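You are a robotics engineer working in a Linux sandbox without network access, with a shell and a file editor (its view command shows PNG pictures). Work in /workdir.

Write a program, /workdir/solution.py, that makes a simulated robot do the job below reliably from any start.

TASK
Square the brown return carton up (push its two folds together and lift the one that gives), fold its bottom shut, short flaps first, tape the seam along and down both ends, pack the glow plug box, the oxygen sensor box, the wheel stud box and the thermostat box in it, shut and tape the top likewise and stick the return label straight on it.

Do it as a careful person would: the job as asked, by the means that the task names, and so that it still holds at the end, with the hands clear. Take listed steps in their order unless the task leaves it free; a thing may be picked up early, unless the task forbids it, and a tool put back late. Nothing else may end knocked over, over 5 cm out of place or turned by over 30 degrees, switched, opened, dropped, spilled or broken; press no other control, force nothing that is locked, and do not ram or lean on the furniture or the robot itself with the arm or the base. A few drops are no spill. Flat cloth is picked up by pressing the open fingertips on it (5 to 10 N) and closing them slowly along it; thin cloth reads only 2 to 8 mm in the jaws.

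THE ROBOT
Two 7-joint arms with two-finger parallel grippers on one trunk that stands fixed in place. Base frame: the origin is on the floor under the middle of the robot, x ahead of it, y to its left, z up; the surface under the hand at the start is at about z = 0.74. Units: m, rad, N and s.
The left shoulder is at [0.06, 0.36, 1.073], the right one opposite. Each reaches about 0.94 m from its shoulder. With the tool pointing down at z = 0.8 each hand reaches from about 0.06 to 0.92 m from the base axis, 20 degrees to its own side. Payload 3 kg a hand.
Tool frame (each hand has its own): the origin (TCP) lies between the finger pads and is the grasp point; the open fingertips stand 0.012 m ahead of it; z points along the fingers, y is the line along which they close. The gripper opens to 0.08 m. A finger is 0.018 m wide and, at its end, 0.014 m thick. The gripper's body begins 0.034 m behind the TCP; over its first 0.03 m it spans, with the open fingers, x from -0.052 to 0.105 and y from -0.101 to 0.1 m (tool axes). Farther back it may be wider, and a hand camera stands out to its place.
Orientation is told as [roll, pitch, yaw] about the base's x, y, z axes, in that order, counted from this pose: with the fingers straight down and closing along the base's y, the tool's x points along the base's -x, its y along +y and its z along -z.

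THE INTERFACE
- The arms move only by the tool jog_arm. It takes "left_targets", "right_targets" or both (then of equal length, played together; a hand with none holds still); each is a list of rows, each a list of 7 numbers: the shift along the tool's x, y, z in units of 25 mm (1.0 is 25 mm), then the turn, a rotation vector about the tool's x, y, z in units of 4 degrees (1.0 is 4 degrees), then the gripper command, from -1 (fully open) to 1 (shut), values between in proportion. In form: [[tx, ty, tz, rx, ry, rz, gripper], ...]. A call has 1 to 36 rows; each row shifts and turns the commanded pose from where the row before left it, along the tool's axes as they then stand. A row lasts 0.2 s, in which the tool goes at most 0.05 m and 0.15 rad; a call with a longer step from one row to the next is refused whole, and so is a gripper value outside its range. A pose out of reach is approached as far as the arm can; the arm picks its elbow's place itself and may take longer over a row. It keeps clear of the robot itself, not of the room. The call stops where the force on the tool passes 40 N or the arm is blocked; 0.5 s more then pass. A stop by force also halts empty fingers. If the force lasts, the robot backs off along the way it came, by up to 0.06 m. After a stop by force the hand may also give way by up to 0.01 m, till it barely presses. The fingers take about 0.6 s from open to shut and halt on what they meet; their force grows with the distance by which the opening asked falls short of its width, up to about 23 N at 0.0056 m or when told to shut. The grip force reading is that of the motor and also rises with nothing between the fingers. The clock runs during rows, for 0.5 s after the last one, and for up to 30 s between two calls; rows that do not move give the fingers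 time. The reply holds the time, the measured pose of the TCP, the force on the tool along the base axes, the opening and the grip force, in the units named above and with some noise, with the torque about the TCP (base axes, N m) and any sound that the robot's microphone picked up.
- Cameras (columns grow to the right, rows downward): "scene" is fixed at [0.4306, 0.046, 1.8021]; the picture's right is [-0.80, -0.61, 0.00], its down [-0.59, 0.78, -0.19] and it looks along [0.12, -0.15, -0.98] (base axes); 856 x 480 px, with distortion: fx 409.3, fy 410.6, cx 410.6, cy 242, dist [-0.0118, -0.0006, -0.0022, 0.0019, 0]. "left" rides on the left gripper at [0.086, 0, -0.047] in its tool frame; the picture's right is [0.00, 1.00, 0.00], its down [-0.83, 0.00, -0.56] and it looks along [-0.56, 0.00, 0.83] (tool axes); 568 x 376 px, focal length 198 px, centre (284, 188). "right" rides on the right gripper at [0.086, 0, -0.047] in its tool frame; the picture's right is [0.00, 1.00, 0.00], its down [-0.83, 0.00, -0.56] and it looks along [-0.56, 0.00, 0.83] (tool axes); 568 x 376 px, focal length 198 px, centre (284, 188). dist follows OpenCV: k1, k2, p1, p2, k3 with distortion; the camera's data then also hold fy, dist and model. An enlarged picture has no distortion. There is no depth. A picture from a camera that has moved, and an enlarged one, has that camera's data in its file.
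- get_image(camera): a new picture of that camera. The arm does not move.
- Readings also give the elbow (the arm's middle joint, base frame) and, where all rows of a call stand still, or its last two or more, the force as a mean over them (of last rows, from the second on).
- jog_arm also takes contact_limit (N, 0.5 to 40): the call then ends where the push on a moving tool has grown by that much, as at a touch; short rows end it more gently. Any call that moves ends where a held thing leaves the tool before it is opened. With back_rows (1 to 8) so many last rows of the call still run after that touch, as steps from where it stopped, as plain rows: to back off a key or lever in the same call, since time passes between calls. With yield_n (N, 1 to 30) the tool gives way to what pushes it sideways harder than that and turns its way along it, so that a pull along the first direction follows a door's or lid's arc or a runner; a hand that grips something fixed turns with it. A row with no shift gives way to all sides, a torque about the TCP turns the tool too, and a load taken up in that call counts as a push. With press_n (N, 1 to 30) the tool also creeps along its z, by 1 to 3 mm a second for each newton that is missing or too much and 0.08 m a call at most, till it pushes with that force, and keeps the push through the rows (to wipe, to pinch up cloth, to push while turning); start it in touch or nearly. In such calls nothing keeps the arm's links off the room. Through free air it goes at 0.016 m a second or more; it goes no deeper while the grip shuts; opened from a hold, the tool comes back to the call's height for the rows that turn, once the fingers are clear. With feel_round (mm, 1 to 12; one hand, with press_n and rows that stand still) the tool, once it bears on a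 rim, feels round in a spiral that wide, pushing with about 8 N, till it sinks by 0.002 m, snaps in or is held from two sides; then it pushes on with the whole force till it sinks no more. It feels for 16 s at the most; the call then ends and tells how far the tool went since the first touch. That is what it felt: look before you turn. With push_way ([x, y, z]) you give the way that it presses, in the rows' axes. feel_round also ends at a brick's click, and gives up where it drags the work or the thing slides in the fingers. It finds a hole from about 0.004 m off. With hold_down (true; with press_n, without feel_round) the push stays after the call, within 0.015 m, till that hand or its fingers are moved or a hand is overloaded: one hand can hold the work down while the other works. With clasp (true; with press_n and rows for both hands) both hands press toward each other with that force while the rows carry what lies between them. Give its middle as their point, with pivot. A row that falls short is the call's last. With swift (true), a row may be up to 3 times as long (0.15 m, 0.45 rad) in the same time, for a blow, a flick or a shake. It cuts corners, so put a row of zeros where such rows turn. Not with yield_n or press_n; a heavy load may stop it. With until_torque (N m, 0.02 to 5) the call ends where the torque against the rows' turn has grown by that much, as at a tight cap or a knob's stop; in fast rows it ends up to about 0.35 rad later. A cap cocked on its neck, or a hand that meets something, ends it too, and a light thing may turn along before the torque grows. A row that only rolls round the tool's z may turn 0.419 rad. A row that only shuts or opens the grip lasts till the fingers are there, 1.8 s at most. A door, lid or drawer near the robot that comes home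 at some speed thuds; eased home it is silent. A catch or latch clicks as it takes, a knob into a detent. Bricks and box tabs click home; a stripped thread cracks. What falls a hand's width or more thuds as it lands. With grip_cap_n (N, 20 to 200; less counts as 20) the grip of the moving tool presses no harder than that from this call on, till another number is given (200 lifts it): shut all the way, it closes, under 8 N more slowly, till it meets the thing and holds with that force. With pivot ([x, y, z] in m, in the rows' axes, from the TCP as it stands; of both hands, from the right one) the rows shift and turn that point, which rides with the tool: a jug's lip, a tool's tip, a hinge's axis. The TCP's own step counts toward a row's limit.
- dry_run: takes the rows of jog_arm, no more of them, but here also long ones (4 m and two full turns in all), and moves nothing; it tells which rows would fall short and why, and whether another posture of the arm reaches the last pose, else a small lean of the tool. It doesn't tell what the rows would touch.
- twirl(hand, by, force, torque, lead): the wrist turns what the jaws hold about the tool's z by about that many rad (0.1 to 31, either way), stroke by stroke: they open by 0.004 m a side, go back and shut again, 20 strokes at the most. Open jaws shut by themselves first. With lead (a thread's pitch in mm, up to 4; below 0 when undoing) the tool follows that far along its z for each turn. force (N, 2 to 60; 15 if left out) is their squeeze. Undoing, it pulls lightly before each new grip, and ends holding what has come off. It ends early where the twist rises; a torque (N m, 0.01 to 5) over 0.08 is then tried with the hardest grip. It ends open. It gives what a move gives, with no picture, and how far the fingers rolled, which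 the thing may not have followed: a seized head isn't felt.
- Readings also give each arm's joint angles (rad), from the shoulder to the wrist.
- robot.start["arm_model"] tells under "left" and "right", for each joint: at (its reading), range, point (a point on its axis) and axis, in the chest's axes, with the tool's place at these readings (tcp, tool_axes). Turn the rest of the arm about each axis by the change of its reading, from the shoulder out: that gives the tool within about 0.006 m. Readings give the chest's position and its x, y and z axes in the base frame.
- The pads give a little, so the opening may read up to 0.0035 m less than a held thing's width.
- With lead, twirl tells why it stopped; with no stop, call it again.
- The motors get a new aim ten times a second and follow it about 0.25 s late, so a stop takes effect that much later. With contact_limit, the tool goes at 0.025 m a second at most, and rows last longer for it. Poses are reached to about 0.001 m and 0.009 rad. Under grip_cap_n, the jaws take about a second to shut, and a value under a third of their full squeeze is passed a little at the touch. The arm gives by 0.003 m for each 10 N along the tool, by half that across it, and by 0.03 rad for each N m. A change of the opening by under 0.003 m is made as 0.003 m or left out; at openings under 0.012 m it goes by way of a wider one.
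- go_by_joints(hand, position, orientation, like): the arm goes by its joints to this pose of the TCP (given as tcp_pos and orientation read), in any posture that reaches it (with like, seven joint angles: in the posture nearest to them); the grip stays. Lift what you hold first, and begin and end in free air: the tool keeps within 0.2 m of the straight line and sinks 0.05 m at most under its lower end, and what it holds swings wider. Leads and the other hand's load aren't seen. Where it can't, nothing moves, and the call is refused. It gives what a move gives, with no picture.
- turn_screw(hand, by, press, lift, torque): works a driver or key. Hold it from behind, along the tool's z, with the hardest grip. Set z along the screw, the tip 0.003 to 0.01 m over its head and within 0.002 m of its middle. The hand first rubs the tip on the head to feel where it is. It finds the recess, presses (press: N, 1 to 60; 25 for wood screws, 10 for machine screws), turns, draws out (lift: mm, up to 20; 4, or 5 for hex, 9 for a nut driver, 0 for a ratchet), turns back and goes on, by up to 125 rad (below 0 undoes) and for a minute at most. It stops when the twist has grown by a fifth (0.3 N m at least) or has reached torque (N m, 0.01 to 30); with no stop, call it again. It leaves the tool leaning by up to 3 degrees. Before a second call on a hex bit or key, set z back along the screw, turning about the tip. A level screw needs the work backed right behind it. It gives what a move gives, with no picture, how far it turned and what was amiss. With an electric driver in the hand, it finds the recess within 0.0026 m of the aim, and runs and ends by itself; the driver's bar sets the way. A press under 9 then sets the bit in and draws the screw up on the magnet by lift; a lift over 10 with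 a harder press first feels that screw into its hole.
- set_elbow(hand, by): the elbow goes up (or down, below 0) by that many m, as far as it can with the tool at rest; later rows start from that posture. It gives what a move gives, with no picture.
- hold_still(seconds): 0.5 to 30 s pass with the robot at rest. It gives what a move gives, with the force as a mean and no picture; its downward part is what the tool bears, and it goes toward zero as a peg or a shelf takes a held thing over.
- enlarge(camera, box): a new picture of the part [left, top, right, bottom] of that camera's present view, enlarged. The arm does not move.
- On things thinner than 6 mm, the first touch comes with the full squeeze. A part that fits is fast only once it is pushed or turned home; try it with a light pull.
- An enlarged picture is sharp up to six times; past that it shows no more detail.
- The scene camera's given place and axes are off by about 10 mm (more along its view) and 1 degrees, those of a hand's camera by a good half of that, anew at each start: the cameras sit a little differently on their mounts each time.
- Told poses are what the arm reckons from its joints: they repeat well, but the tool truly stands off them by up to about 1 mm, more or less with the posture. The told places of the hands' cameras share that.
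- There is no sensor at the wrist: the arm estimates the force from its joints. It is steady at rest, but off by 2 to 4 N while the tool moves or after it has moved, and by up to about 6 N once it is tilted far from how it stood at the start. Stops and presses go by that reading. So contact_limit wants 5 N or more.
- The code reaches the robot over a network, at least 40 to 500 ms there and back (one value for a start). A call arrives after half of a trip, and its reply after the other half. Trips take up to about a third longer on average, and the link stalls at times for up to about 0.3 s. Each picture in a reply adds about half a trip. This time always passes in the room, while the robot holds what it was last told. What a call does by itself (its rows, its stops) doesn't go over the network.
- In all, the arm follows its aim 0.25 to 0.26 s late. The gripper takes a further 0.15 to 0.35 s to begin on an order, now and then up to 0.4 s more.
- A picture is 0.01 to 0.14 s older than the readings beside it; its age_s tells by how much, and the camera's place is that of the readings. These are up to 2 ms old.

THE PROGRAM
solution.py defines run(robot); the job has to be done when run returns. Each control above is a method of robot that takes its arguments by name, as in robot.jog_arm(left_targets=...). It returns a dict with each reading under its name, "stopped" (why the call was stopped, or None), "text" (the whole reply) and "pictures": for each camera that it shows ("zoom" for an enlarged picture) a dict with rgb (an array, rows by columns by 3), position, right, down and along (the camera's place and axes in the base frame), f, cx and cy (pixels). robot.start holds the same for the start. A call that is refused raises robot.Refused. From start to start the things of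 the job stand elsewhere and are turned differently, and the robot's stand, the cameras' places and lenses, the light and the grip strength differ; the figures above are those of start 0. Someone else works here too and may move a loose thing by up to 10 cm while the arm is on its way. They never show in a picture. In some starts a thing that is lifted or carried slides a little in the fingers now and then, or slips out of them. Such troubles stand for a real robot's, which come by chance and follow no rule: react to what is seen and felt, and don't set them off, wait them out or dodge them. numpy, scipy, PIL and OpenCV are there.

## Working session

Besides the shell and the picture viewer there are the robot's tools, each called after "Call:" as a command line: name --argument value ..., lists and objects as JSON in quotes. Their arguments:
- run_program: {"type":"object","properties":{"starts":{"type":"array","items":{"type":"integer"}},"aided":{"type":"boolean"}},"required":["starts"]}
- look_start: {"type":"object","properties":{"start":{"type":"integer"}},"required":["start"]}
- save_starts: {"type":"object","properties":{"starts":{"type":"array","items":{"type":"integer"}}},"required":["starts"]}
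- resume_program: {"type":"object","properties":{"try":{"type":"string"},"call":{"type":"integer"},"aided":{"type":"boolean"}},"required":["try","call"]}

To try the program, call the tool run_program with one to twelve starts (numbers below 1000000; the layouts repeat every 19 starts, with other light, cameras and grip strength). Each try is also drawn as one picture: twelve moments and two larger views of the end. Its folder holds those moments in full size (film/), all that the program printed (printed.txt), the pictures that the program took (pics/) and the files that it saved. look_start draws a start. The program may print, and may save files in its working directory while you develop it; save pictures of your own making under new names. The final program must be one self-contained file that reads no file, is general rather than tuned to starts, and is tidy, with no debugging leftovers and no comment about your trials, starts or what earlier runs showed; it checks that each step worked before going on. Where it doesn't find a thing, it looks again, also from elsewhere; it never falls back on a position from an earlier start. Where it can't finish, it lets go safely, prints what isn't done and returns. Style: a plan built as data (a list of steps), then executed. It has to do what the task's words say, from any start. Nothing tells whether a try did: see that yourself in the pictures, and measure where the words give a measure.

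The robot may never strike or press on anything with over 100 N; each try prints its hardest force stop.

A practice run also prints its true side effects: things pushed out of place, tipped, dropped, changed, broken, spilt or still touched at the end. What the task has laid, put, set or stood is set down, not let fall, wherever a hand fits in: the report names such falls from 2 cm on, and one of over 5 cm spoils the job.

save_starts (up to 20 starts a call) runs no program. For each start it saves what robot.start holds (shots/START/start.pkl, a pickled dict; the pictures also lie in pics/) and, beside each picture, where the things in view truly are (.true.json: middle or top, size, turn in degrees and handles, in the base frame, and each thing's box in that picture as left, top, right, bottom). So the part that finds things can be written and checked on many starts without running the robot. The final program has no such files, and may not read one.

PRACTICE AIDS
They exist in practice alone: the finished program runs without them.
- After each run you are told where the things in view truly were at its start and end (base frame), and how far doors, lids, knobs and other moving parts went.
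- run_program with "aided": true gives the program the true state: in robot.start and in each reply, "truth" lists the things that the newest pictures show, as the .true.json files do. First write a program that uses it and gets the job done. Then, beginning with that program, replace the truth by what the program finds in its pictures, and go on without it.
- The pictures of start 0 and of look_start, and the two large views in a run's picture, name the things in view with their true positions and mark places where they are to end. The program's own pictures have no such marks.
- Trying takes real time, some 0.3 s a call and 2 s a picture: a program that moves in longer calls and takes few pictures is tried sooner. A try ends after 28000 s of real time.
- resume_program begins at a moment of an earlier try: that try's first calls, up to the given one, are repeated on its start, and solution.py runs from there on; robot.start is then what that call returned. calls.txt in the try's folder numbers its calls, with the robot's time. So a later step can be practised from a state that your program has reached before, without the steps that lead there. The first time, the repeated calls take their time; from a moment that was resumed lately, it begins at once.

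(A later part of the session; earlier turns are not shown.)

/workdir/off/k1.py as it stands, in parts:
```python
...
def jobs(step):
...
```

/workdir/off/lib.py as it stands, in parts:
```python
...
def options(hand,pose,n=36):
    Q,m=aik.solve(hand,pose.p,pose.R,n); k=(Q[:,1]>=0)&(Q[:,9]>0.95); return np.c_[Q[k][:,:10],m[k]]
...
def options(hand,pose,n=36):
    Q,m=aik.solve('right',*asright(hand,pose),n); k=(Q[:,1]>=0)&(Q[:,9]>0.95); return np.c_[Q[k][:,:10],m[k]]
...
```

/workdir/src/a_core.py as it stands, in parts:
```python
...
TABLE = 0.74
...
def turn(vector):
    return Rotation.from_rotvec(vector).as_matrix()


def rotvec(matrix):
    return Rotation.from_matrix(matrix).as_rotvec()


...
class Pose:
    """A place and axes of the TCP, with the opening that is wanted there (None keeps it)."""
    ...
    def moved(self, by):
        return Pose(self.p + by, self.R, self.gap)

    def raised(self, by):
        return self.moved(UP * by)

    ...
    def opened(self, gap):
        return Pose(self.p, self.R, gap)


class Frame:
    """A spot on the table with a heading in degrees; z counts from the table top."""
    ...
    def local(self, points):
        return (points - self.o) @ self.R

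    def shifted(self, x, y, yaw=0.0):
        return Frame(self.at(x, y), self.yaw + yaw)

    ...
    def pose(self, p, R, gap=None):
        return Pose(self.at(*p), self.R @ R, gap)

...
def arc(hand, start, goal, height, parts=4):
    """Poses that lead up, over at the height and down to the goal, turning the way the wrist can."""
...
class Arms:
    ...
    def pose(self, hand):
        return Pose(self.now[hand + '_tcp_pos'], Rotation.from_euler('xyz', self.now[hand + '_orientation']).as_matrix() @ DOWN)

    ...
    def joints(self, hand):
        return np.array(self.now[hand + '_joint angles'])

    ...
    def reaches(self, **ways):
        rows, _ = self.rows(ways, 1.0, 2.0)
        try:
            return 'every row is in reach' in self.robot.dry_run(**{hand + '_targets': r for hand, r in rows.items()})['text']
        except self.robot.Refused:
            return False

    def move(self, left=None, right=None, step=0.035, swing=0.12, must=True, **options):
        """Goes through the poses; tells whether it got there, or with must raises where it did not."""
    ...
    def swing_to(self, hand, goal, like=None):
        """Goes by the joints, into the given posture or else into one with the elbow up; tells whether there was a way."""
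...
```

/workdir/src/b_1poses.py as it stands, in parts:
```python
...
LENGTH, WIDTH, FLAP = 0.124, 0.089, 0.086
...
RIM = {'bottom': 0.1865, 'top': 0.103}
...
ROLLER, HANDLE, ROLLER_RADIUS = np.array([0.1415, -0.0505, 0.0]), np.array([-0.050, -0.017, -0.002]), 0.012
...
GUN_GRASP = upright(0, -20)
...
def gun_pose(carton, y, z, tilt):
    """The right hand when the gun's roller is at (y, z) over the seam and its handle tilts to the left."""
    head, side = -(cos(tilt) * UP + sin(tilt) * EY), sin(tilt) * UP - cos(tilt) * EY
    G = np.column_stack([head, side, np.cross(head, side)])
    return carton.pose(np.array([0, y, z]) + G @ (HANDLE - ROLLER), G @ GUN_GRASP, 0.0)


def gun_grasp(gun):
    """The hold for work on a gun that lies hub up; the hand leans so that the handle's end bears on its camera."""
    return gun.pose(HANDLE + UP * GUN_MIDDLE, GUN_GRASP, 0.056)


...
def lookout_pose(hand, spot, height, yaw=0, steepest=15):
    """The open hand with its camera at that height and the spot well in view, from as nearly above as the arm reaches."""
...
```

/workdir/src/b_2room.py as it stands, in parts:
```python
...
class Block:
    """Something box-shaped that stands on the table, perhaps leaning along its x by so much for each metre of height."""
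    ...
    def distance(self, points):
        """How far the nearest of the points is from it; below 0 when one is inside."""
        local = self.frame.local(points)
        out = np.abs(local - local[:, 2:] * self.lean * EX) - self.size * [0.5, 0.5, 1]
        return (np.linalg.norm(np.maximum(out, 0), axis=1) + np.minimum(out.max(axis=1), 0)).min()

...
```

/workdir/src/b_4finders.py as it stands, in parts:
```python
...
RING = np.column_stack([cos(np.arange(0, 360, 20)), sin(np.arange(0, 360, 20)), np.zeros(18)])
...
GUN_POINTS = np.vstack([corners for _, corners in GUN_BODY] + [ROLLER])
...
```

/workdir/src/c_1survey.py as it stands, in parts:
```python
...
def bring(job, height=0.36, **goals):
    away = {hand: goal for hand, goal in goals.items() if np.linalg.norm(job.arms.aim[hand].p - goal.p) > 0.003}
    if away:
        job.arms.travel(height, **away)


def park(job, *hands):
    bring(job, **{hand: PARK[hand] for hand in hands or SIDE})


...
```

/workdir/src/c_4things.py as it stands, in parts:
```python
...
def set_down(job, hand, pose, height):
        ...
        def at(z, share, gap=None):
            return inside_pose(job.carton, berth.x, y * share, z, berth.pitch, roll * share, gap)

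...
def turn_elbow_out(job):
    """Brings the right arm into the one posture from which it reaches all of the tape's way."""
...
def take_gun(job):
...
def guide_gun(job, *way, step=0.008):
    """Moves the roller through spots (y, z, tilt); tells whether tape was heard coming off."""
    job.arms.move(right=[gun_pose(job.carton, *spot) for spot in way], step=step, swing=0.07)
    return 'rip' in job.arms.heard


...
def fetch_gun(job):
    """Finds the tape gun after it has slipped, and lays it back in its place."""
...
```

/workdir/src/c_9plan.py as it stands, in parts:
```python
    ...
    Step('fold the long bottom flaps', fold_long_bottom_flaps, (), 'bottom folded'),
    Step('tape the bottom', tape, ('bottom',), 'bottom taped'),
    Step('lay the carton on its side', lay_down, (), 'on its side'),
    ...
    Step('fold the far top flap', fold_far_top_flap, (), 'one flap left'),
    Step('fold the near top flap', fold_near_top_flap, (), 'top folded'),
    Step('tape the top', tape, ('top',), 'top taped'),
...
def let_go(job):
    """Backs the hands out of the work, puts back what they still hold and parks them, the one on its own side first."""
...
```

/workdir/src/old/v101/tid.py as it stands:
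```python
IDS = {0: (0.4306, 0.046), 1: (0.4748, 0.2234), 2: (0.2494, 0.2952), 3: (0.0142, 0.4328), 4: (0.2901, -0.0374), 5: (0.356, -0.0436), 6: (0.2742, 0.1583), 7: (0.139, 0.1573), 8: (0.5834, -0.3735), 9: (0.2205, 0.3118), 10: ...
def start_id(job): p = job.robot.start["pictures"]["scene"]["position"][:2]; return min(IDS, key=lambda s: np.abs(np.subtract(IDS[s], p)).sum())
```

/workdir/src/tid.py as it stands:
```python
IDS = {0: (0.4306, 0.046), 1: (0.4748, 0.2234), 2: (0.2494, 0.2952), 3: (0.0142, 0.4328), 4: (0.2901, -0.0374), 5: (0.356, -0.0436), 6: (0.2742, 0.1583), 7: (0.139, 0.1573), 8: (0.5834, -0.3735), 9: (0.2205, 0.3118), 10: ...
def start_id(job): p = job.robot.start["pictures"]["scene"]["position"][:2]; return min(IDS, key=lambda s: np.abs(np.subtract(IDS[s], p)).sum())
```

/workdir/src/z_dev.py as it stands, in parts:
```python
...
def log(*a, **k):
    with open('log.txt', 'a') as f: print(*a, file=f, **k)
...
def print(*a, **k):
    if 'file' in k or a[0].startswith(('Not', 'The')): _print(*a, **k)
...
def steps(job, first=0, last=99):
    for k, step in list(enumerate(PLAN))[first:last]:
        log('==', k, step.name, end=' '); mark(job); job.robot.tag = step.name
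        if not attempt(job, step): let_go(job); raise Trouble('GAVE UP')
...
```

```bash
cd /workdir; for s in 197 203 211; do echo "#### $s"; awk '/== 18/{p=1} p' runs/102_start$s/log.txt | grep -v "F changed" | cut -c1-190 | awk '/took/{c=1} c&&c<9{print; c++}' | head -24; done; cat off/lib.py | head -80
```

```text
#### 197
  took [1 1 1 1 1 1 1 1 1 1]
#847   !jog_arm heard: snap
#851   !jog_arm stopped in row 4 (right hand): F passed its limit at 44 N 
TROUBLE a move was cut short: stopped in row 4 (right hand): the force on the tool passed its limit at 44 N (the readings are from after the stop); the commanded pose is now the measured one
#853   S trouble851 btf=90 carton=[85,-321,52]/-86/90 fbf=90 ftf=90 glow=[9,-245,21]/4/180 lbf=90 ltf=90 lw=88 oxygen=[-12,-396,30]/-174/0 red=[-6,-271,224]/101/88 rtf=90 thermostat=[48,-321
#857   !jog_arm stopped in row 34 (right hand): F passed its limit at 71 N 
TROUBLE a move was cut short: stopped in row 34 (right hand): the force on the tool passed its limit at 71 N (the readings are from after the stop); the commanded pose is now the measured on
#859   S trouble857 bbf=90 btf=90 carton=[85,-321,52]/-86/90 fbf=90 ftf=90 glow=[8,-245,21]/4/180 ltf=90 oxygen=[-12,-396,30]/-174/0 rbf=90 red=[55,-382,137]/6/5 rtf=90 thermostat=[48,-321,2
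#### 203
  took [1 1 1 1 1 1 1 1 1 1]
#870   !jog_arm heard: snap
#874   !jog_arm heard: snap | stopped in row 3 (right hand): F passed its limit at 46 N 
TROUBLE a move was cut short: stopped in row 3 (right hand): the force on the tool passed its limit at 46 N (the readings are from after the stop); the commanded pose is now the measured one
#876   S trouble874 btf=90 carton=[87,-333,52]/-88/90 fbf=90 ftf=90 glow=[10,-254,21]/-178/0 lbf=90 ltf=90 lw=88 oxygen=[-14,-405,30]/2/0 red=[1,-268,231]/89/91 rtf=90 thermostat=[47,-329,28
#881   !jog_arm stopped in row 2 (right hand): F passed its limit at 50 N 
TROUBLE a move was cut short: stopped in row 2 (right hand): the force on the tool passed its limit at 50 N (the readings are from after the stop); the commanded pose is now the measured one
#883   S trouble881 bbf=90 btf=90 carton=[87,-333,52]/-88/90 ftf=90 glow=[10,-254,21]/-178/0 ltf=90 oxygen=[-14,-405,30]/2/0 rbf=90 red=[75,-418,136]/-15/3 rtf=90 thermostat=[47,-329,28]/93/
#### 211
  took [1 1 1 1 1 1 1 1 1 1]
#889   !jog_arm heard: snap
#893   !jog_arm stopped in row 3 (right hand): F passed its limit at 42 N 
TROUBLE a move was cut short: stopped in row 3 (right hand): the force on the tool passed its limit at 42 N (the readings are from after the stop); the commanded pose is now the measured one
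#895   S trouble893 btf=90 carton=[86,-316,52]/-88/90 fbf=90 ftf=90 glow=[10,-244,21]/180/0 lbf=90 ltf=90 lw=88 oxygen=[-11,-397,30]/3/0 red=[0,-263,225]/87/92 rtf=90 thermostat=[47,-312,28]
#899   !jog_arm stopped in row 34 (right hand): F passed its limit at 41 N 
TROUBLE a move was cut short: stopped in row 34 (right hand): the force on the tool passed its limit at 41 N (the readings are from after the stop); the commanded pose is now the measured on
#901   S trouble899 bbf=90 btf=90 carton=[86,-316,52]/-88/90 fbf=90 ftf=90 glow=[10,-244,21]/180/0 ltf=90 oxygen=[-11,-397,30]/3/0 rbf=90 red=[63,-339,137]/-3/6 rtf=90 thermostat=[47,-312,28
import sys, glob, numpy as np
src=''.join(open(f).read()+'\n' for f in ['/workdir/src/a_core.py']+sorted(glob.glob('/workdir/src/b_*.py'))+sorted(glob.glob('/workdir/src/c_*.py')))
keep=log=say=check=check_carton=mark=snap=lambda *a,**k: None
exec(compile(src,'src','exec'))
sys.path.insert(0,'/workdir/dev')
import aik
np.set_printoptions(precision=2,suppress=True,linewidth=200)
def options(hand,pose,n=36):
    Q,m=aik.solve(hand,pose.p,pose.R,n); k=(Q[:,1]>=0)&(Q[:,9]>0.95); return np.c_[Q[k][:,:10],m[k]]
def best(hand,poses):
    return aik.best_path(hand,[(p.p,p.R) for p in poses])
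MIR=np.diag([1.,-1,1])
def asright(hand,pose): return (pose.p,pose.R) if hand=='right' else (MIR@pose.p,MIR@pose.R@MIR)
def options(hand,pose,n=36):
    Q,m=aik.solve('right',*asright(hand,pose),n); k=(Q[:,1]>=0)&(Q[:,9]>0.95); return np.c_[Q[k][:,:10],m[k]]
def best(hand,poses): return aik.best_path('right',[asright(hand,p) for p in poses])
def top(hand,pose):
    o=options(hand,pose,120)
    if not len(o): return None
    return o[np.argmax(np.minimum(o[:,-1],0.5)*0.3+o[:,9])]
import pickle
_M=pickle.load(open('/workdir/shots/0/start.pkl','rb'))['arm_model']
def fk(hand,q,pts=False):
    m=_M[hand]; R=np.eye(3); t=np.zeros(3); P=[]
    for a,p,at,qq in zip(m['axis'],m['point'],m['at'],q):
        a=R@a; p=R@p+t; P.append(p+[0,0,1.073]); Q=turn(a/np.linalg.norm(a)*(qq-at)); R=Q@R; t=Q@(t-p)+p
    po=Pose(R@m['tcp']+t+[0,0,1.073],R@Rotation.from_matrix(np.array(m['tool_axes']).T).as_matrix())
    return (po,np.array(P)) if pts else po
def load(f):
    d=pickle.load(open(f,'rb')); d['pic']['rgb']=cv2.imdecode(d['pic']['rgb'],1); return d
def pics(run): return [load(f) for f in sorted(glob.glob(f'/workdir/runs/{run}*/p0*.pkl'))]
def mont(ims,cols,w,h=None,name='a'):
    h=h or w; out=[]
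    for im in ims:
        if im.ndim==2: im=np.dstack([im]*3)
        s=min(w/im.shape[1],h/im.shape[0]); r=cv2.resize(im,(int(im.shape[1]*s),int(im.shape[0]*s)),interpolation=cv2.INTER_AREA); t=np.zeros((h,w,3),'u1'); t[:r.shape[0],:r.shape[1]]=r; out.append(t)
    while len(out)%cols: out.append(out[0]*0)
    cv2.imwrite(f'/workdir/view/{name}.png',np.vstack([np.hstack(out[i:i+cols]) for i in range(0,len(out),cols)])[:,:,::-1])
def tcp(d,hand): return Pose(d[hand+'_tcp_pos'],Rotation.from_euler('xyz',d[hand+'_orientation']).as_matrix()@DOWN)
def views(run):
    C=pickle.load(open(glob.glob(f'/workdir/runs/{run}*/cal.pkl')[0],'rb')); P=pics(run)
    for d in P: d['view']=View(d['pic'],C[d['kw']['camera']])
    return P
class J: pass
def jobat(run,n):
    fs=sorted((int(f.split('job')[-1][:-4]),f) for f in glob.glob(f'/workdir/runs/{run}/job*.pkl')); f=[f for k,f in fs if k<=n][-1]
    j=Job.__new__(Job)
    for k,v in pickle.load(open(f,'rb')).items(): setattr(j,k,eval(v))
    return j
def viewat(run,n):
    d=load(f'/workdir/runs/{run}/p{n:04d}.pkl'); j=jobat(run,n); return View(d['pic'],*j.cameras[d['kw']['camera']]),j,d
def outline(view,parts,col=(0,255,0),im=None):
    im=view.rgb.copy() if im is None else im
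    for p in parts: cv2.polylines(im,[cv2.convexHull(np.int32(view.pixels(p)*16))],True,col,1,cv2.LINE_AA,4)
    return im
def segs(hand,q):
    po,P=fk(hand,q,True); z=po.R[:,2]
    return {'upper':(P[0],P[2]),'elbow':(P[2],P[3]),'fore':(P[3],P[4]),'wrist':(P[4],po.p-z*0.207),'j7':(po.p-z*0.25,po.p-z*0.1),'palm':(po.p-z*0.06+po.R[:,1]*0.08,po.p-z*0.06-po.R[:,1]*0.08),'cam':(po.p-z*0.065,po.p-z*0.065+po.R[:,0]*0.09)}
def segd(a,b):
    t=np.linspace(0,1,25)[:,None]; A=a[0]+(a[1]-a[0])*t; B=b[0]+(b[1]-b[0])*t
    return np.linalg.norm(A[:,None]-B[None],axis=2).min()
def nearest(ql,qr,n=4):
    L,R=segs('left',ql),segs('right',qr)
    return sorted((round(segd(a,b),3),i,j) for i,a in L.items() for j,b in R.items())[:n]
import json
def truth(s):
    T={}
    for f in glob.glob(f'/workdir/shots/{s}/pics/*.true.json'):
        j=json.load(open(f)); j=j if isinstance(j,list) else j.get('things') or j.get('truth')
        for t in j: T[t['name']]=t
    return T
```

```bash
cd /workdir; sed -n '840,853p' runs/102_start197/calls.txt | cut -c1-300; cat > off/k8.py <<'E'
exec(open('/workdir/off/lib.py').read())
c=Frame((0,0),0)
def gunpts(pose):
    G=pose.R@GUN_GRASP.T
    pts=np.vstack([GUN_POINTS, ROLLER+ROLLER_RADIUS*RING, [[0.131,-0.026,0],[0.151,-0.046,0]]])
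    return (pts-HANDLE)@G.T+pose.p
def interp(a,b,k): return Pose(a.p+(b.p-a.p)*k, a.R@turn(rotvec(a.R.T@b.R)*k),0.022)
for end in RIM:
    rim=RIM[end]; wall=LENGTH+ROLLER_RADIUS; B=Block(c,(2*WIDTH,2*LENGTH,rim+0.003))
    spots=[(wall+0.015,rim+0.006,70),(wall + 0.12, rim + 0.02, 70), (wall + 0.05, rim + 0.05, 55), (0.08, rim + 0.04, 10),(-wall - 0.06, rim + 0.04, 0),(-0.256,0.06,-15)]
    P=[gun_pose(c,*s) for s in spots]
    for a,b,s in zip(P,P[1:],spots[1:]):
        print(end,np.round(s,3),[int(B.distance(gunpts(interp(a,b,k)))*1000) for k in np.linspace(0,1,9)], np.round(b.p-[0,0,TABLE],2))
E
python3 off/k8.py; git -C /workdir status 2>/dev/null | head -1; diff <(sed -n '/^def tape(/,/^# ---/p' src/old/v101/c_4things.py) /dev/null | cut -c3-200
```

```text
840 1544.6 s jog_arm
841 1546.3 s hold_still
842 1547.5 s jog_arm
843 1549.6 s jog_arm
844 1551.8 s jog_arm
845 1555.3 s jog_arm
846 1559.5 s jog_arm
847 1561.5 s jog_arm
848 1563.3 s jog_arm
849 1566.1 s jog_arm
850 1569.6 s jog_arm
851 1571.1 s jog_arm
852 1571.4 s get_image
853 1571.8 s enlarge
bottom [ 0.26  0.21 70.  ] [15, 28, 41, 54, 68, 81, 94, 107, 121] [0.   0.42 0.3 ]
bottom [ 0.19  0.24 55.  ] [121, 112, 104, 96, 88, 81, 75, 70, 65] [0.   0.32 0.37]
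bottom [ 0.08  0.23 10.  ] [65, 48, 34, 23, 16, 15, 17, 20, 25] [0.   0.08 0.42]
bottom [-0.2   0.23  0.  ] [25, 24, 24, 24, 24, 24, 24, 40, 68] [ 0.   -0.23  0.42]
bottom [ -0.26   0.06 -15.  ] [68, 68, 74, 82, 89, 97, 104, 112, 120] [ 0.   -0.34  0.24]
top [ 0.26  0.12 70.  ] [15, 28, 41, 54, 68, 81, 94, 107, 121] [0.   0.42 0.22]
top [ 0.19  0.15 55.  ] [121, 112, 104, 96, 88, 81, 75, 70, 65] [0.   0.32 0.29]
top [ 0.08  0.14 10.  ] [65, 48, 34, 23, 16, 15, 17, 20, 25] [0.   0.08 0.34]
top [-0.2   0.14  0.  ] [25, 24, 24, 24, 24, 24, 24, 40, 68] [ 0.   -0.23  0.33]
top [ -0.26   0.06 -15.  ] [68, 71, 75, 82, 89, 97, 104, 112, 120] [ 0.   -0.34  0.24]
176d0
def tape(job, end):
    """Runs one strip up the right end wall, along the seam and down the left end wall, while the left hand holds the carton."""
    if job.state in job.taped:
        return
    true_up(job, end)
    take_gun(job)
    arms, carton, rim = job.arms, job.carton, RIM[end]
    top, wall = rim + ROLLER_RADIUS, LENGTH + ROLLER_RADIUS
    arms.travel(rim + 0.13, left=seam_pose(carton, rim + 0.08))
    arms.raise_elbow('left')
    hold_carton(job, seam_pose(carton, rim))
    arms.travel(0.085, right=gun_pose(carton, -wall - 0.08, 0.06, -15), step=0.03)
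    mishap(job, 0)
    guide_gun(job, (-wall - 0.04, rim - 0.03, -50), step=0.02)
    mishap(job, 1)
    say(job, 'beside', ['right'])
    took = tape_wall(job, -1, rim - 0.042, rim - 0.006, -50)
    if not any(took):
        guide_gun(job, (-wall - 0.07, rim, -50), step=0.02)
        raise Trouble('the roller does not meet the carton where it should')
    guide_gun(job, (-wall - 0.004, rim + 0.002, -50), (-wall, top + 0.012, -25))
    took += tape_seam(job, rim, -0.116, -0.035)
    ways = [pinning_way(carton, rim, *spot) for spot in PINNING]
    arms.move(left=[seam_pose(carton, rim + 0.04), ways[0][0]])
    took += tape_seam(job, rim, -0.035, 0.116)
    guide_gun(job, (0.120, top + 0.01, 10), (wall, top + 0.007, 40), (wall + 0.01, rim + 0.004, 70))
    *over, pin = next((way for way in ways if arms.reaches(left=way + [way[-1].raised(-0.01)])), ways[-1])
    arms.move(left=over)
    hold_carton(job, pin)
    took += tape_wall(job, 1, rim - 0.008, rim - 0.043, 70)
    if all(took):
        job.taped.add(end + ' taped')
    guide_gun(job, (wall + 0.015, rim - 0.043, 70), (wall + 0.015, rim + 0.006, 70))
    arms.move(left=over[::-1])
    park(job, 'left')
    guide_gun(job, (wall + 0.12, rim + 0.02, 70), step=0.012)
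    log('  heard', arms.heard, np.int32(took))
    mishap(job, 2)
    guide_gun(job, (wall + 0.05, rim + 0.05, 55), (0.08, rim + 0.04, 10), (-wall - 0.06, rim + 0.04, 0), (-wall - 0.1, 0.08, -5), step=0.03)
    mishap(job, 3)
    set_down(job, 'right', gun_grasp(job.gun), 0.1)
    job.gun_away = False
    arms.straighten('right')
    if not all(took):
        raise Trouble('the tape did not take all along')


def obstacles(job):
    return job.things() + [Block(job.carton, (2 * WIDTH + 0.02, 2 * LENGTH + 0.02, RIM[job.state.split()[0]] + 0.06))]


def suits(job, pose):
    """Whether the right hand can take this pose."""
    return (wrist_room('right', pose) > 15 and reach_room('right', pose) > 0.015 and clearance([pose, pose.raised(0.06)], obstacles(job)) > 0.005
            and hand_points(pose)[:, 2].min() > TABLE)


def locate_fallen_gun(job):
    def find(_, spot):
        views = [close_up(job, 'right', look_at(job, 'right', spot, 0.42, *side), spot, 0.22) for side in ((0, 15), (60, -10), (-50, -10))]
        return find_fallen_gun(views, spot)
    return locate(job, 'tape gun', 'right', job.gun.toward(job.carton, 0.3).o, red_spots, find, 0.4)


def clear_height(job, goal, load, least):
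    """The least height at which the right hand and its load, as points in its frame, get to the goal past everything."""
    def room(height):
        way = job.arms.arc('right', goal, height)[1:-1]
        return room_for(np.vstack([np.vstack([PALM, load]) @ pose.R.T + pose.p for pose in way]), obstacles(job))
    return next((height for height in least + np.arange(0, 0.26, 0.05) if room(height) > 0.01), least + 0.26)


def carry_gun_home(job, gun):
    home = gun_grasp(job.gun)
    job.arms.travel(0.36, right=gun_grasp(gun).raised(0.05))
    grip(job, 'right', gun_grasp(gun), [0.023], FIRM)
    set_down(job, 'right', home, clear_height(job, home, (GUN_POINTS - HANDLE) @ GUN_GRASP, 0.07))


def turn_gun_over(job, gun, grasp):
    """Lifts the gun by its handle's end till it hangs, takes it to its place and lets it sink there with the hub up."""
    arms, yaw = job.arms, 180 * (grasp.R[:, 1] @ gun.R[:, 1] < 0)
    places = [job.gun.shifted(0, y, by) for by in (0, -20, 20, -40, 40, -60, 60) for y in (0, -0.06)]
    place = next((place for place in places if suits(job, laying_pose(place, yaw, 0).opened(0.046))), None)
    if place is None:
        raise Trouble('there is no room to turn the tape gun over')
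    arms.travel(0.36, right=grasp.moved(grasp.R[:, 2] * -0.05))
    grip(job, 'right', grasp, [0.023])
    foot, hanging = gun.p + gun.R @ [ROLLER[0], HANDLE_END[1], 0], axes(-UP, grasp.R[:, 1])
    rise = Rotation.align_vectors([UP], [grasp.p - foot])[0].as_rotvec()
    way = [within_reach('right', Pose(foot + turn(rise * share) @ (grasp.p - foot), hanging)) for share in (0.25, 0.5, 0.75, 1)]
    arms.move(right=way + [within_reach('right', way[-1].raised(0.025))], step=0.02)
    say(job, 'hangs', ['right']); snap(job, show=('gun',))
    way = [within_reach('right', laying_pose(place, yaw, angle)) for angle in range(90, -1, -10)]
    height = clear_height(job, way[0], lattice([-0.06, 0.06], [-0.07, 0.07], [0.1, 0.2, 0.29]), 0.325)
    arms.travel(height, right=within_reach('right', way[0].raised(0.025)), step=0.02)
    snap(job, show=('gun',))
    arms.move(right=way, step=0.015)
    say(job, 'laid', ['right'])
    arms.move(right=way[-1].opened(0.046))
    lift_hands(job, 0.1, 'right')


def tip_gun(job, grasp, tipped):
    """Takes a gun that stands on edge by its roll, and leans it over in its place."""
    arms = job.arms
    arms.travel(0.36, right=grasp.moved(grasp.R[:, 2] * -0.05))
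    grip(job, 'right', grasp, np.arange(0.046, 0.061, 0.005))
    above = tipped.opened(0.0).raised(0.03)
    arms.travel(clear_height(job, above, lattice([-0.19, 0, 0.19], [-0.03, 0.03], [0, 0.1]), 0.13), right=above, step=0.025)
    arms.move(right=above.raised(-0.03), step=0.005, contact_limit=9, must=False)
    say(job, 'tipped', ['right'])
    arms.move(right=arms.aim['right'].opened(OPEN))
    arms.move(right=arms.aim['right'].moved(tipped.R[:, 2] * -0.05), step=0.01)


def nudge_gun(job, gun):
    """Presses the fingertips on the roll of a hemmed-in gun and draws it to where it can be taken."""
    def merit(way):
        there = gun.moved(way)
        room = room_for(GUN_POINTS @ gun.R.T + there.p, obstacles(job))
        return (min(room, 0.08) + 0.1 * bool(room > 0.01 and remedy(job, there)) - 0.2 * np.linalg.norm(there.p - job.gun.o)
                - 5 * max(0, job.front + 0.07 - there.p[0], job.ends['right'] + 0.07 - there.p[1]))

    way, face = max((turn(UP * yaw * D) @ EX * far for yaw in range(0, 360, 45) for far in (0.07, 0.14)), key=merit), gun.R[:, 2]
    top = gun.p + gun.R @ ROLL + UP * (0.053 * np.hypot(*face[:2]) + 0.028 * abs(face[2]) + 0.012)
    leans = [turn(turn(UP * side * D) @ EX * lean * D) @ upright(yaw)
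             for lean in (0, 20, 35) for side in range(0, 360 if lean else 1, 45) for yaw in (0, 45, -45, 90, -90, 135)]
    pose = next((pose for pose in (Pose(top - R[:, 2] * TIP, R, 0.0) for R in leans) if suits(job, pose) and suits(job, pose.moved(way))), None)
    if pose is None:
        raise Trouble('the hand does not get at the tape gun')
    job.arms.travel(0.36, right=pose.raised(0.02))
    job.arms.move(right=pose, step=0.008)
    bear_down(job, 10, 0.03, 'right')
    job.arms.move(right=job.arms.aim['right'].moved(way), step=0.008)
    say(job, 'nudged', ['right'])
    lift_hands(job, 0.05, 'right')


def lying_frame(gun):
    """The spot and heading of a gun, if it lies flat with its hub up."""
    return Frame(gun.p, np.arctan2(gun.R[1, 0], gun.R[0, 0]) / D) if gun.R[2, 2] > cos(12) and gun.p[2] < TABLE + 0.04 else None


def remedy(job, gun):
    """The way to bring a gun from this pose back to its place, with its arguments, if the hand has room for any."""
    lying = lying_frame(gun)
    if lying and suits(job, gun_grasp(lying)):
        return carry_gun_home, lying
    for grasp in grasps_across(gun, HANDLE_END, gun.R[:, 1], 0, 0.046):
        if suits(job, grasp):
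            return turn_gun_over, gun, grasp
    back = wrap(job.gun.yaw - np.arctan2(gun.R[1, 0], gun.R[0, 0]) / D)
    for grasp in (grasp for grasp in grasps_across(gun, ROLL, gun.R[:, 2], 0.042, OPEN) if suits(job, grasp)):
        for by in sorted(range(-180, 180, 30), key=abs):
            tipped = tipped_pose(gun, grasp, job.gun, back + by)
            if suits(job, tipped) and suits(job, tipped.moved(tipped.R[:, 2] * -0.05)):
                return tip_gun, grasp, tipped
    return None


def fetch_gun(job):
    """Finds the tape gun after it has slipped, and lays it back in its place."""
    for _ in range(7):
        gun = locate_fallen_gun(job)
        if lying_frame(gun) and agree(lying_frame(gun), job.gun, play=2.5):
            job.gun_away = False
            return
        action, *arguments = remedy(job, gun) or (nudge_gun, gun)
        log('  ', action.__name__)
        action(job, *arguments)
        job.arms.straighten('right')
    raise Trouble('the tape gun is not back in its place')


# ---------------------------------------------------------------- the label
```

View /workdir/runs/102_start197/trouble851.png

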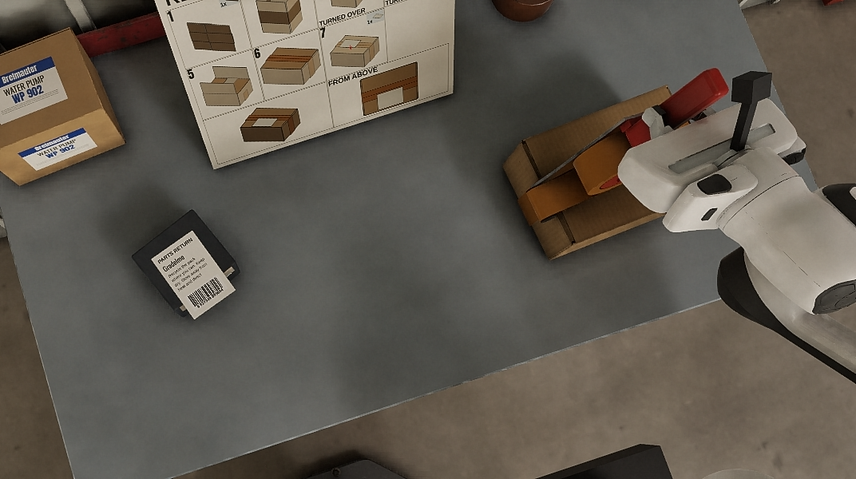

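```bash
cd /workdir; for d in runs/099_* runs/101_* runs/102_*; do s=${d##*start}; echo -n "$((s%19)) ${d:5:3} $(grep -m1 -o 'station \[[^]]*\]' $d/log.txt) "; grep " beside" $d/log.txt | sed 's/.*@@//' | tr -d ' ' | sort -u | head -3 | tr '\n' ' '; echo; done | sort -n; cat off/k1.py | head -30
```

```text
0 099 station [ 0.565 -0.225] [-1.9,1.7,1.3,2.2,-0.8,0.1,-3.3] [-1.9,1.7,1.3,2.2,-0.9,0.1,-3.2] 
1 099 station [ 0.625 -0.162] [-1.5,1.5,1.1,1.7,-2.2,-0.4,-1.6] [-1.6,1.5,1.2,1.8,-2.5,-0.3,-1.5] [-1.7,1.6,1.2,1.8,-2.6,-0.2,-1.3] 
1 102 station [ 0.625 -0.162] [-1.6,1.7,1.2,1.9,-2.6,-0.1,-1.4] [-1.6,1.7,1.2,1.9,-2.6,-0.1,-1.5] [-1.7,1.5,1.3,2.0,-2.4,-0.1,-1.5] 
2 099 station [ 0.575 -0.212] [-1.6,1.2,0.9,2.0,-1.7,-0.6,-2.1] [-1.6,1.2,0.9,2.1,-1.7,-0.6,-2.1] [-1.9,1.7,1.3,2.2,-0.9,0.1,-3.2] 
2 102 station [ 0.575 -0.212] [-1.7,1.3,1.2,2.0,-2.3,-0.3,-1.5] [-1.8,1.6,1.2,2.0,-2.5,-0.2,-1.5] 
3 099 station [ 0.555 -0.2  ] [-1.9,1.7,1.2,2.3,-1.1,0.0,-3.1] [-2.0,1.7,1.2,2.3,-1.2,0.0,-3.0] 
4 099 station [ 0.585 -0.2  ] [-1.8,1.7,1.3,2.2,-0.9,0.1,-3.2] 
5 099 station [ 0.575 -0.2  ] [-1.8,1.7,1.3,2.2,-1.0,0.1,-3.2] [-1.9,1.7,1.2,2.2,-1.0,0.1,-3.2] 
6 099 station [ 0.485 -0.238] [-2.3,1.7,1.2,2.5,-1.0,0.2,-3.2] [-2.3,1.7,1.2,2.5,-1.1,0.1,-3.2] 
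6 101 station [ 0.485 -0.238] [-2.1,1.3,1.2,2.3,-2.2,-0.3,-1.6] [-2.1,1.5,1.1,2.2,-2.4,-0.3,-1.7] 
6 102 station [ 0.485 -0.238] 
7 099 station [ 0.555 -0.225] [-2.0,1.7,1.2,2.3,-1.0,0.1,-3.2] [-2.0,1.7,1.3,2.2,-0.9,0.1,-3.2] [-2.0,1.7,1.3,2.2,-0.9,0.1,-3.3] 
7 102 station [ 0.555 -0.225] [-1.7,1.2,1.2,2.0,-2.2,-0.4,-1.6] [-1.8,1.5,1.1,2.0,-2.3,-0.3,-1.7] 
8 099 station [ 0.645 -0.15 ] [-1.6,1.6,1.2,1.8,-2.3,-0.2,-1.6] 
8 101 station [ 0.645 -0.15 ] [-1.5,1.4,1.2,1.8,-2.3,-0.2,-1.4] [-1.5,1.6,1.2,1.8,-2.6,-0.1,-1.4] 
8 102 station [ 0.645 -0.15 ] [-1.4,1.3,1.2,1.8,-2.2,-0.3,-1.6] [-1.6,1.7,1.3,1.9,-2.7,-0.0,-1.4] 
9 099 station [ 0.565 -0.2  ] [-1.9,1.7,1.2,2.2,-1.0,0.1,-3.2] [-1.9,1.7,1.2,2.2,-1.1,0.1,-3.1] 
9 102 station [ 0.565 -0.2  ] [-1.8,1.3,1.2,2.1,-2.2,-0.2,-1.6] [-1.8,1.4,1.2,2.1,-2.2,-0.2,-1.6] [-1.8,1.5,1.1,2.4,-0.8,-0.3,-3.3] 
10 099 station [ 0.625 -0.162] [-1.7,1.5,1.2,1.9,-2.2,-0.2,-1.7] [-1.7,1.7,1.2,2.0,-1.3,-0.0,-2.8] 
10 102 station [ 0.625 -0.162] [-1.6,1.4,1.3,2.0,-2.3,-0.1,-1.5] 
11 099 station [ 0.535 -0.238] [-2.1,1.7,1.2,2.3,-1.1,0.1,-3.0] [-2.1,1.7,1.2,2.3,-1.1,0.1,-3.1] [-2.2,1.7,1.2,2.3,-1.3,0.1,-2.9] 
11 101 station [ 0.535 -0.238] 
11 102 station [ 0.535 -0.238] [-1.9,1.3,1.2,2.2,-2.2,-0.2,-1.6] [-2.0,1.4,1.3,2.5,-0.8,-0.2,-3.1] [-2.0,1.5,1.1,2.5,-0.8,-0.2,-3.2] 
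12 101 station [ 0.575 -0.212] [-1.7,1.3,1.2,2.0,-2.2,-0.3,-1.6] 
12 102 station [ 0.575 -0.188] [-1.6,1.2,1.1,1.9,-2.0,-0.4,-1.6] [-1.8,1.6,1.2,2.1,-2.4,-0.1,-1.6] 
13 101 station [ 0.625 -0.162] [-1.6,1.4,1.3,1.9,-2.4,-0.1,-1.4] 
13 102 station [ 0.625 -0.162] [-1.6,1.4,1.3,1.9,-2.4,-0.1,-1.4] [-1.7,1.7,1.2,1.9,-2.7,-0.1,-1.4] 
14 101 station [ 0.575 -0.2  ] 
14 102 station [ 0.575 -0.2  ] [-1.8,1.4,1.3,2.1,-2.3,-0.2,-1.5] [-1.8,1.6,1.2,2.0,-2.5,-0.1,-1.6] 
15 101 station [ 0.575 -0.2  ] [-1.6,1.2,1.1,2.0,-2.2,-0.4,-1.6] [-1.7,1.5,1.1,1.9,-2.4,-0.2,-1.6] 
16 101 station [ 0.575 -0.212] [-1.7,1.3,1.2,2.0,-2.2,-0.3,-1.5] 
17 101 station [ 0.575 -0.2  ] [-1.7,1.3,1.2,2.0,-2.3,-0.3,-1.5] 
18 101 station [ 0.625 -0.162] [-1.5,1.3,1.2,1.8,-2.3,-0.2,-1.4] [-1.5,1.6,1.2,1.8,-2.5,-0.2,-1.5] 
18 102 station [ 0.625 -0.162] [-1.5,1.4,1.2,1.9,-2.3,-0.2,-1.5] [-1.7,1.7,1.2,1.9,-2.6,-0.1,-1.5] 
exec(open('/workdir/off/lib.py').read())
import re, os, collections
def jobs(step):
    out={}
    for d in sorted(glob.glob('/workdir/runs/09[5-9]_*')+glob.glob('/workdir/runs/1*_*')):
        if not os.path.exists(d+'/log.txt'): continue
        m=re.search(r'== %d .*RESUME (\d+)'%step,open(d+'/log.txt').read())
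        if m:
            j=jobat(os.path.basename(d),int(m.group(1))); j.name=os.path.basename(d); j.gun_away=False; j.taped=set()
            out[int(d.split('start')[1])%19]=j
    return out
def stable(kind,xy,yaw):
    R={'up':np.eye(3),'down':turn(EX*np.pi),'A':turn(EY*-22*D)@turn(EX*-np.pi/2),'B':turn(EY*-6.5*D)@turn(EX*np.pi/2),'C':turn(EY*52*D)@turn(EX*-np.pi/2)}[kind]
    R=turn(UP*yaw*D)@R; P=np.vstack([GUN_POINTS,GUN_BACK[1][1]])@R.T
    return Pose([xy[0],xy[1],TABLE-P[:,2].min()],R)
if __name__=='__main__':
    for k in ('up','down','A','B','C'): print(k, stable(k,(0,0),0).p[2]-TABLE)
    for step in (7,18):
        J=jobs(step); print(step,len(J))
    for l,j in sorted(jobs(7).items()): print(l,j.name,'front %.2f end %.2f'%(j.front,j.ends['right']),j.carton.o[:2],round(j.carton.yaw),'gun',j.carton.local(j.gun.o)[:2],round(j.gun.yaw), 'poster', j.poster and j.carton.local(j.poster.frame.at(-0.1,-0.21))[:2])
```

```bash
cd /workdir; sed -n 1,60p dev/aik.py; cat > off/k9.py <<'E'
__name__='x'; exec(open('/workdir/off/k1.py').read())
J=jobs(7)
for l,j in sorted(J.items()): print(l,j.carton.o[:2],round(j.carton.yaw),'gun',j.carton.local(gun_grasp(j.gun).p)[:2],round(j.gun.yaw))
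j=J[9]; wall=LENGTH+ROLLER_RADIUS
for s in ((-0.256,0.06,-15),(-wall-0.04,0.073,-50)):
    print(s); o=options('right',gun_pose(j.carton,*s),28); print(o[(o[:,0]<-1)&(o[:,4]<0)][:,[0,1,2,3,4,5,6,9]])
E
python3 off/k9.py; grep -E "beside|== (7|18) " runs/102_start199/log.txt runs/102_start201/log.txt | cut -c1-150
```

```text
import numpy as np, sys
sys.path.insert(0,'/workdir/dev')
from base0 import *
exec(open('/workdir/dev/gun.py').read())
LO=np.array([-2.86,-1.73,-2.86,0.10,-2.86,-0.58,-3.65]); HI=np.array([2.86,1.73,2.86,3.04,2.86,3.12,2.08])
def RZ(a): c,s=np.cos(a),np.sin(a); o=np.zeros_like(a); return np.stack([np.stack([c,-s,o],-1),np.stack([s,c,o],-1),np.stack([o,o,o+1],-1)],-2)
def RY(a): c,s=np.cos(a),np.sin(a); o=np.zeros_like(a); return np.stack([np.stack([c,o,s],-1),np.stack([o,o+1,o],-1),np.stack([-s,o,c],-1)],-2)
U=np.array([0.0825,0,0.316]); V=np.array([-0.0825,0,0.384])
def wrap(a,lo): return (a-lo)%(2*np.pi)+lo
def solve(h,p,R,n=120):
    q7=np.linspace(LO[6],HI[6],n); R6=R@RZ(-q7); w=p-R6@np.array([-0.088,0,0.207])-SHOULDER[h]
    c=((w*w).sum(1)-U@U-V@V)/(2*np.linalg.norm(U)*np.linalg.norm(V))
    q4=np.arccos(np.clip(c,-1,1))+np.arctan2(U[0],U[2])-np.arctan2(V[0],V[2])
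    v4=RY(-q4)@U+V; v6=np.einsum('nji,nj->ni',R6,w); r=np.hypot(v6[:,0],v6[:,2]); ok=(abs(c)<1)&(abs(v4[:,2])<r); out=[]
    for s in (1,-1):
        q6=wrap(np.arctan2(-v6[:,0],v6[:,2])+s*np.arccos(np.clip(v4[:,2]/r,-1,1)),-1.87)
        v5=np.einsum('nij,nj->ni',RY(q6),v6); q5=wrap(np.arctan2(v4[:,1],v4[:,0])-np.arctan2(v5[:,1],v5[:,0]),-np.pi)
        R3=R6@RY(-q6)@RZ(-q5)@RY(-q4)
        for t in (1,-1):
            q2=t*np.arccos(np.clip(R3[:,2,2],-1,1)); q1=np.arctan2(t*R3[:,1,2],t*R3[:,0,2]); q3=np.arctan2(t*R3[:,2,1],-t*R3[:,2,0])
            out.append(np.column_stack([q1,q2,q3,q4,q5,q6,q7,SHOULDER[h]+R3@U,SHOULDER[h]+w])[ok])
    Q=np.vstack(out); m=np.minimum(Q[:,:7]-LO,HI-Q[:,:7]).min(1)
    return Q[m>0],m[m>0]
def dense(path,step=0.02,turn=0.08):
    out=[path[0][:2]]
    for a,b in zip(path,path[1:]):
        rv=Rot.from_matrix(a[1].T@b[1]).as_rotvec(); n=max(1,int(np.ceil(max(np.linalg.norm(b[0]-a[0])/step,np.linalg.norm(rv)/turn))))
        out+=[(a[0]+(b[0]-a[0])*i/n,a[1]@Rot.from_rotvec(rv*i/n).as_matrix()) for i in range(1,n+1)]
    return out
def best_path(h,path,zmin=0.95):
    P=dense(path); layers=[]
    for p,R in P:
        Q,m=solve(h,p,R,240); k=Q[:,9]>zmin; Q,m=Q[k],m[k]
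        if not len(Q): return None
        pen=0.02/(m+0.02)**2*0.05
        if not layers: cost=pen; back=None
        else:
            d=np.abs(Q[:,None,:7]-layers[-1][0][None,:,:7]); c=(d**2).sum(2)+np.where(d.max(2)>0.45,1e3,0)+layers[-1][2][None]
            back=c.argmin(1); cost=c.min(1)+pen
        layers.append((Q,m,cost,back))
    i=layers[-1][2].argmin(); tot=layers[-1][2][i]; out=[]
    for Q,m,cost,back in layers[::-1]:
        out.append(np.r_[Q[i],m[i]]); i=back[i] if back is not None else 0
    return tot,np.array(out[::-1])
def tape_path(C, top):
    d = C.R[:, 1]; G = lambda y, z, psi: gun_pose(C.p(0, y, z), d, psi)
    return [G(-0.16, top-0.04, -55), G(-0.135, top, -55), G(-0.12, top+0.012, 10), G(0, top+0.012, 10), G(0.12, top+0.012, 10),
            G(0.14, top+0.01, 45), G(0.14, top, 72), G(0.135, top-0.045, 72)]
if __name__=='__main__':
    np.set_printoptions(precision=2,suppress=True,linewidth=200)
    for xs in (0.5,0.58,0.66):
      for ys in (-0.28,-0.18):
        for top in (0.1885,0.109):
            r=best_path('right',tape_path(Fr([xs,ys],0),top))
            if r is None: print(xs,ys,top,None); continue
            c,Q=r; print(xs,ys,top,'cost %.1f margin %.2f'%(c,Q[:,-1].min()),Q[0,:7],Q[len(Q)//2,:7],Q[-1,:7],'elbow',Q[0,7:10],Q[-1,7:10])
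0 [ 0.57 -0.22] 10 gun [-0.06 -0.38] 6
1 [ 0.62 -0.16] 6 gun [ 0.   -0.35] 5
2 [ 0.57 -0.21] 10 gun [-0.05 -0.34] -4
3 [ 0.56 -0.2 ] 8 gun [ 0.02 -0.51] 28
4 [ 0.59 -0.2 ] 10 gun [-0.02 -0.45] 7
5 [ 0.58 -0.19] 11 gun [ 0.02 -0.42] 9
6 [ 0.49 -0.24] 4 gun [-0.1  -0.36] 6
7 [ 0.56 -0.22] 9 gun [-0.06 -0.39] 6
8 [ 0.65 -0.16] 11 gun [-0.01 -0.41] 12
9 [ 0.57 -0.2 ] 8 gun [-0.05 -0.36] 5
10 [ 0.63 -0.16] 8 gun [ 0.1  -0.47] 0
11 [ 0.54 -0.23] 5 gun [ 0.03 -0.33] 33
12 [ 0.58 -0.19] 12 gun [ 0.04 -0.47] 30
13 [ 0.62 -0.16] 8 gun [-0.04 -0.4 ] -17
14 [ 0.57 -0.19] 7 gun [ 0.04 -0.32] 25
15 [ 0.57 -0.2 ] 10 gun [ 0.03 -0.54] 10
16 [ 0.57 -0.21] 8 gun [ 0.03 -0.42] 15
17 [ 0.57 -0.2 ] 9 gun [ 0.03 -0.43] 1
18 [ 0.63 -0.17] 9 gun [ 0.08 -0.48] 7
(-0.256, 0.06, -15)
[[-1.93  1.66  1.36  2.27 -2.24  0.27 -2.38  1.03]
 [-1.89  1.52  1.34  2.22 -2.34  0.16 -2.16  1.07]
 [-1.85  1.43  1.34  2.19 -2.47  0.1  -1.95  1.1 ]
 [-1.83  1.35  1.34  2.15 -2.62  0.06 -1.74  1.12]
 [-1.81  1.3   1.35  2.13 -2.78  0.03 -1.53  1.14]
 [-1.64  0.92  1.11  2.48 -0.66 -0.54 -3.44  1.23]]
(-0.17600000000000002, 0.073, -50)
[[-1.74  1.49  1.07  2.11 -1.85 -0.25 -2.16  1.06]
 [-1.74  1.51  1.09  2.06 -2.06 -0.24 -1.95  1.05]
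 [-1.74  1.53  1.12  2.01 -2.27 -0.23 -1.74  1.05]
 [-1.73  1.54  1.16  1.97 -2.47 -0.23 -1.53  1.05]
 [-1.73  1.56  1.19  1.93 -2.67 -0.23 -1.32  1.05]
 [-1.84  1.53  1.18  2.41 -0.59 -0.19 -3.44  1.05]
 [-1.83  1.53  1.14  2.37 -0.82 -0.19 -3.23  1.05]
 [-1.82  1.53  1.12  2.33 -1.05 -0.19 -3.01  1.05]
 [-1.81  1.54  1.1   2.28 -1.28 -0.18 -2.8   1.04]]
runs/102_start199/log.txt:== 7 tape the bottom RESUME 169 t=267.9
runs/102_start199/log.txt:#303 t=466 beside | r e=[0,0,0] F=[2,0,-4] g=22.0/34 @@ [-1.8, 1.4, 1.2, 2.1, -2.2, -0.2, -1.6]
runs/102_start199/log.txt:#434 t=656 beside | r e=[0,0,0] F=[2,1,-4] g=22.0/34 @@ [-1.9, 1.4, 1.3, 2.4, -0.8, -0.2, -3.1]
runs/102_start199/log.txt:#508 t=778 beside | r e=[0,-1,1] F=[1,1,-2] g=22.0/34 @@ [-1.8, 1.3, 1.2, 2.1, -2.2, -0.2, -1.6]
runs/102_start199/log.txt:== 18 tape the top RESUME 908 t=1500.7
runs/102_start199/log.txt:#1042 t=1698 beside | r e=[0,0,0] F=[3,0,-3] g=22.0/33 @@ [-1.8, 1.5, 1.1, 2.4, -0.8, -0.3, -3.3]
runs/102_start199/log.txt:#1393 t=2218 beside | r e=[1,1,0] F=[4,1,-2] g=22.0/33 @@ [-1.9, 1.4, 1.1, 2.5, -0.8, -0.3, -3.2]
runs/102_start201/log.txt:== 7 tape the bottom RESUME 166 t=310.9
runs/102_start201/log.txt:#406 t=723 beside | r e=[0,1,-1] F=[-5,-3,-2] g=22.1/43 @@ [-2.0, 1.4, 1.3, 2.5, -0.8, -0.2, -3.1]
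runs/102_start201/log.txt:#481 t=863 beside | r e=[0,0,0] F=[-3,-3,-3] g=22.1/43 @@ [-1.9, 1.3, 1.2, 2.2, -2.2, -0.2, -1.6]
runs/102_start201/log.txt:== 18 tape the top RESUME 911 t=1753.7
runs/102_start201/log.txt:#943 t=1817 beside | r e=[0,0,0] F=[-6,-4,0] g=22.1/43 @@ [-2.1, 1.5, 1.1, 2.5, -0.8, -0.2, -3.3]
runs/102_start201/log.txt:#1114 t=2111 beside | r e=[0,0,-1] F=[-5,-3,-2] g=22.1/44 @@ [-2.1, 1.5, 1.1, 2.5, -0.8, -0.2, -3.3]
runs/102_start201/log.txt:#1185 t=2244 beside | r e=[0,0,0] F=[-6,-4,-1] g=21.8/43 @@ [-2.0, 1.5, 1.1, 2.5, -0.8, -0.2, -3.2]
runs/102_start201/log.txt:#1262 t=2380 beside | r e=[0,0,-1] F=[-4,-5,-3] g=22.1/42 @@ [-2.0, 1.5, 1.1, 2.5, -0.8, -0.2, -3.3]
```

```bash
cd /workdir; cat > src/t7.py <<'E'
GEO = [((0.565,-0.2,8),(-0.05,-0.36,5)), ((0.535,-0.235,5),(0.03,-0.33,33)), ((0.57,-0.19,7),(0.04,-0.32,25)), ((0.49,-0.24,4),(-0.1,-0.36,6)), ((0.57,-0.21,10),(-0.05,-0.34,-4)),
       ((0.565,-0.2,3),(-0.07,-0.36,-10)), ((0.535,-0.245,-1),(0.0,-0.33,20)), ((0.56,-0.2,8),(0.02,-0.51,28)), ((0.65,-0.16,11),(-0.01,-0.41,12)), ((0.62,-0.16,8),(-0.04,-0.4,-17))]
def Q(job): return str(np.round(job.arms.joints('right')[[1,4,5,6]], 1).tolist()).replace(' ', '')
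def script(job):
    arms = job.arms; wall = LENGTH + ROLLER_RADIUS; sid = start_id(job); rim = RIM['top']; top = rim + ROLLER_RADIUS
    def onward(c): return [gun_pose(c, *s) for s in ((-wall, rim - 0.042, -50), (-wall - 0.004, rim + 0.002, -50), (-wall, top + 0.012, -25), (-0.116, top + 0.012, 10))]
    if sid in (9, 11):
        steps(job, 0, 3); job.state = 'top folded'; job.taped.add('bottom taped'); park(job)
        for k in range(4):
            c = job.carton = job.station.shifted(0, 0, (0, -3)[k % 2])
            try:
                if job.gun_away: fetch_gun(job)
                take_gun(job)
                home, beside = gun_grasp(job.gun), gun_pose(c, -0.256, 0.06, -15)
                aside = home.moved(c.R @ [0, min(0, -0.44 - c.local(home.p)[1]), 0.035]).opened(0.0)
                arms.move(right=arc('right', aside, beside, 0), step=0.03, swing=0.14); q1 = Q(job)
                guide_gun(job, (-wall - 0.04, rim - 0.03, -50), step=0.02); q2 = Q(job)
                like = arms.joints('right'); like[3] -= 0.3 * (like[6] < -2.4); like[[4, 6]] = -2.3, -1.65
                log(q1, q2, arms.swing_to('right', arms.aim['right'], like), Q(job))
                log(arms.move(right=onward(c), step=0.02, must=False), Q(job))
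                arms.move(right=[gun_pose(c, -wall - 0.06, rim + 0.04, 0)] + arc('right', beside, aside, 0), step=0.03); set_down(job, 'right', home, 0); job.gun_away = False
            except Trouble as e: log('TROUBLE', e); let_go(job)
        return
    v = [1, 8, 10, 13, 18, 5].index(sid); log('variant', v)
    park(job, 'left')
    for (x, y, yaw), (gx, gy, gyaw) in GEO:
        c = Frame((x, y), yaw); g = Frame(c.at(gx, gy), gyaw).shifted(*-HANDLE[:2])
        turn_elbow_out(job)
        bring(job, right=lookout_pose('right', g.at(-0.02, 0), 0.27, g.yaw, 0))
        home = gun_grasp(g).raised(0.018)
        arms.move(right=[home.raised(0.075), home.raised(0.032)]); q0 = Q(job)
        aside = home.moved(c.R @ [0, min(0, -0.44 - c.local(home.p)[1]), 0.035])
        first, *via = [[(-0.256, 0.06, -15)], [(-0.256, 0.06, 0)], [(-0.256, 0.06, -15), (-0.216, 0.06, -5)], [(-0.256, 0.06, 10)], [(-0.256, 0.06, 0), (-0.2, 0.07, 0)], [(-0.256, 0.06, -5), (-0.19, 0.07, -15)]][v]
        way = arc('right', aside, gun_pose(c, *first), 0) + [gun_pose(c, *s) for s in via]; pre = gun_pose(c, -wall - 0.04, rim - 0.03, -50)
        told = arms.reaches(right=way + [pre] + onward(c))
        ok = arms.move(right=way, step=0.03, swing=0.14, must=False); q1 = Q(job)
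        ok &= arms.move(right=pre, step=0.02, swing=0.07, must=False); q2 = Q(job)
        log(q0, q1, q2, int(told), int(ok), int(arms.move(right=onward(c), step=0.02, swing=0.1, must=False)), Q(job))
        arms.move(right=gun_pose(c, -0.2, 0.2, 0), must=False)
E
src/B tid.py t7.py
```

```text
(no output)
```

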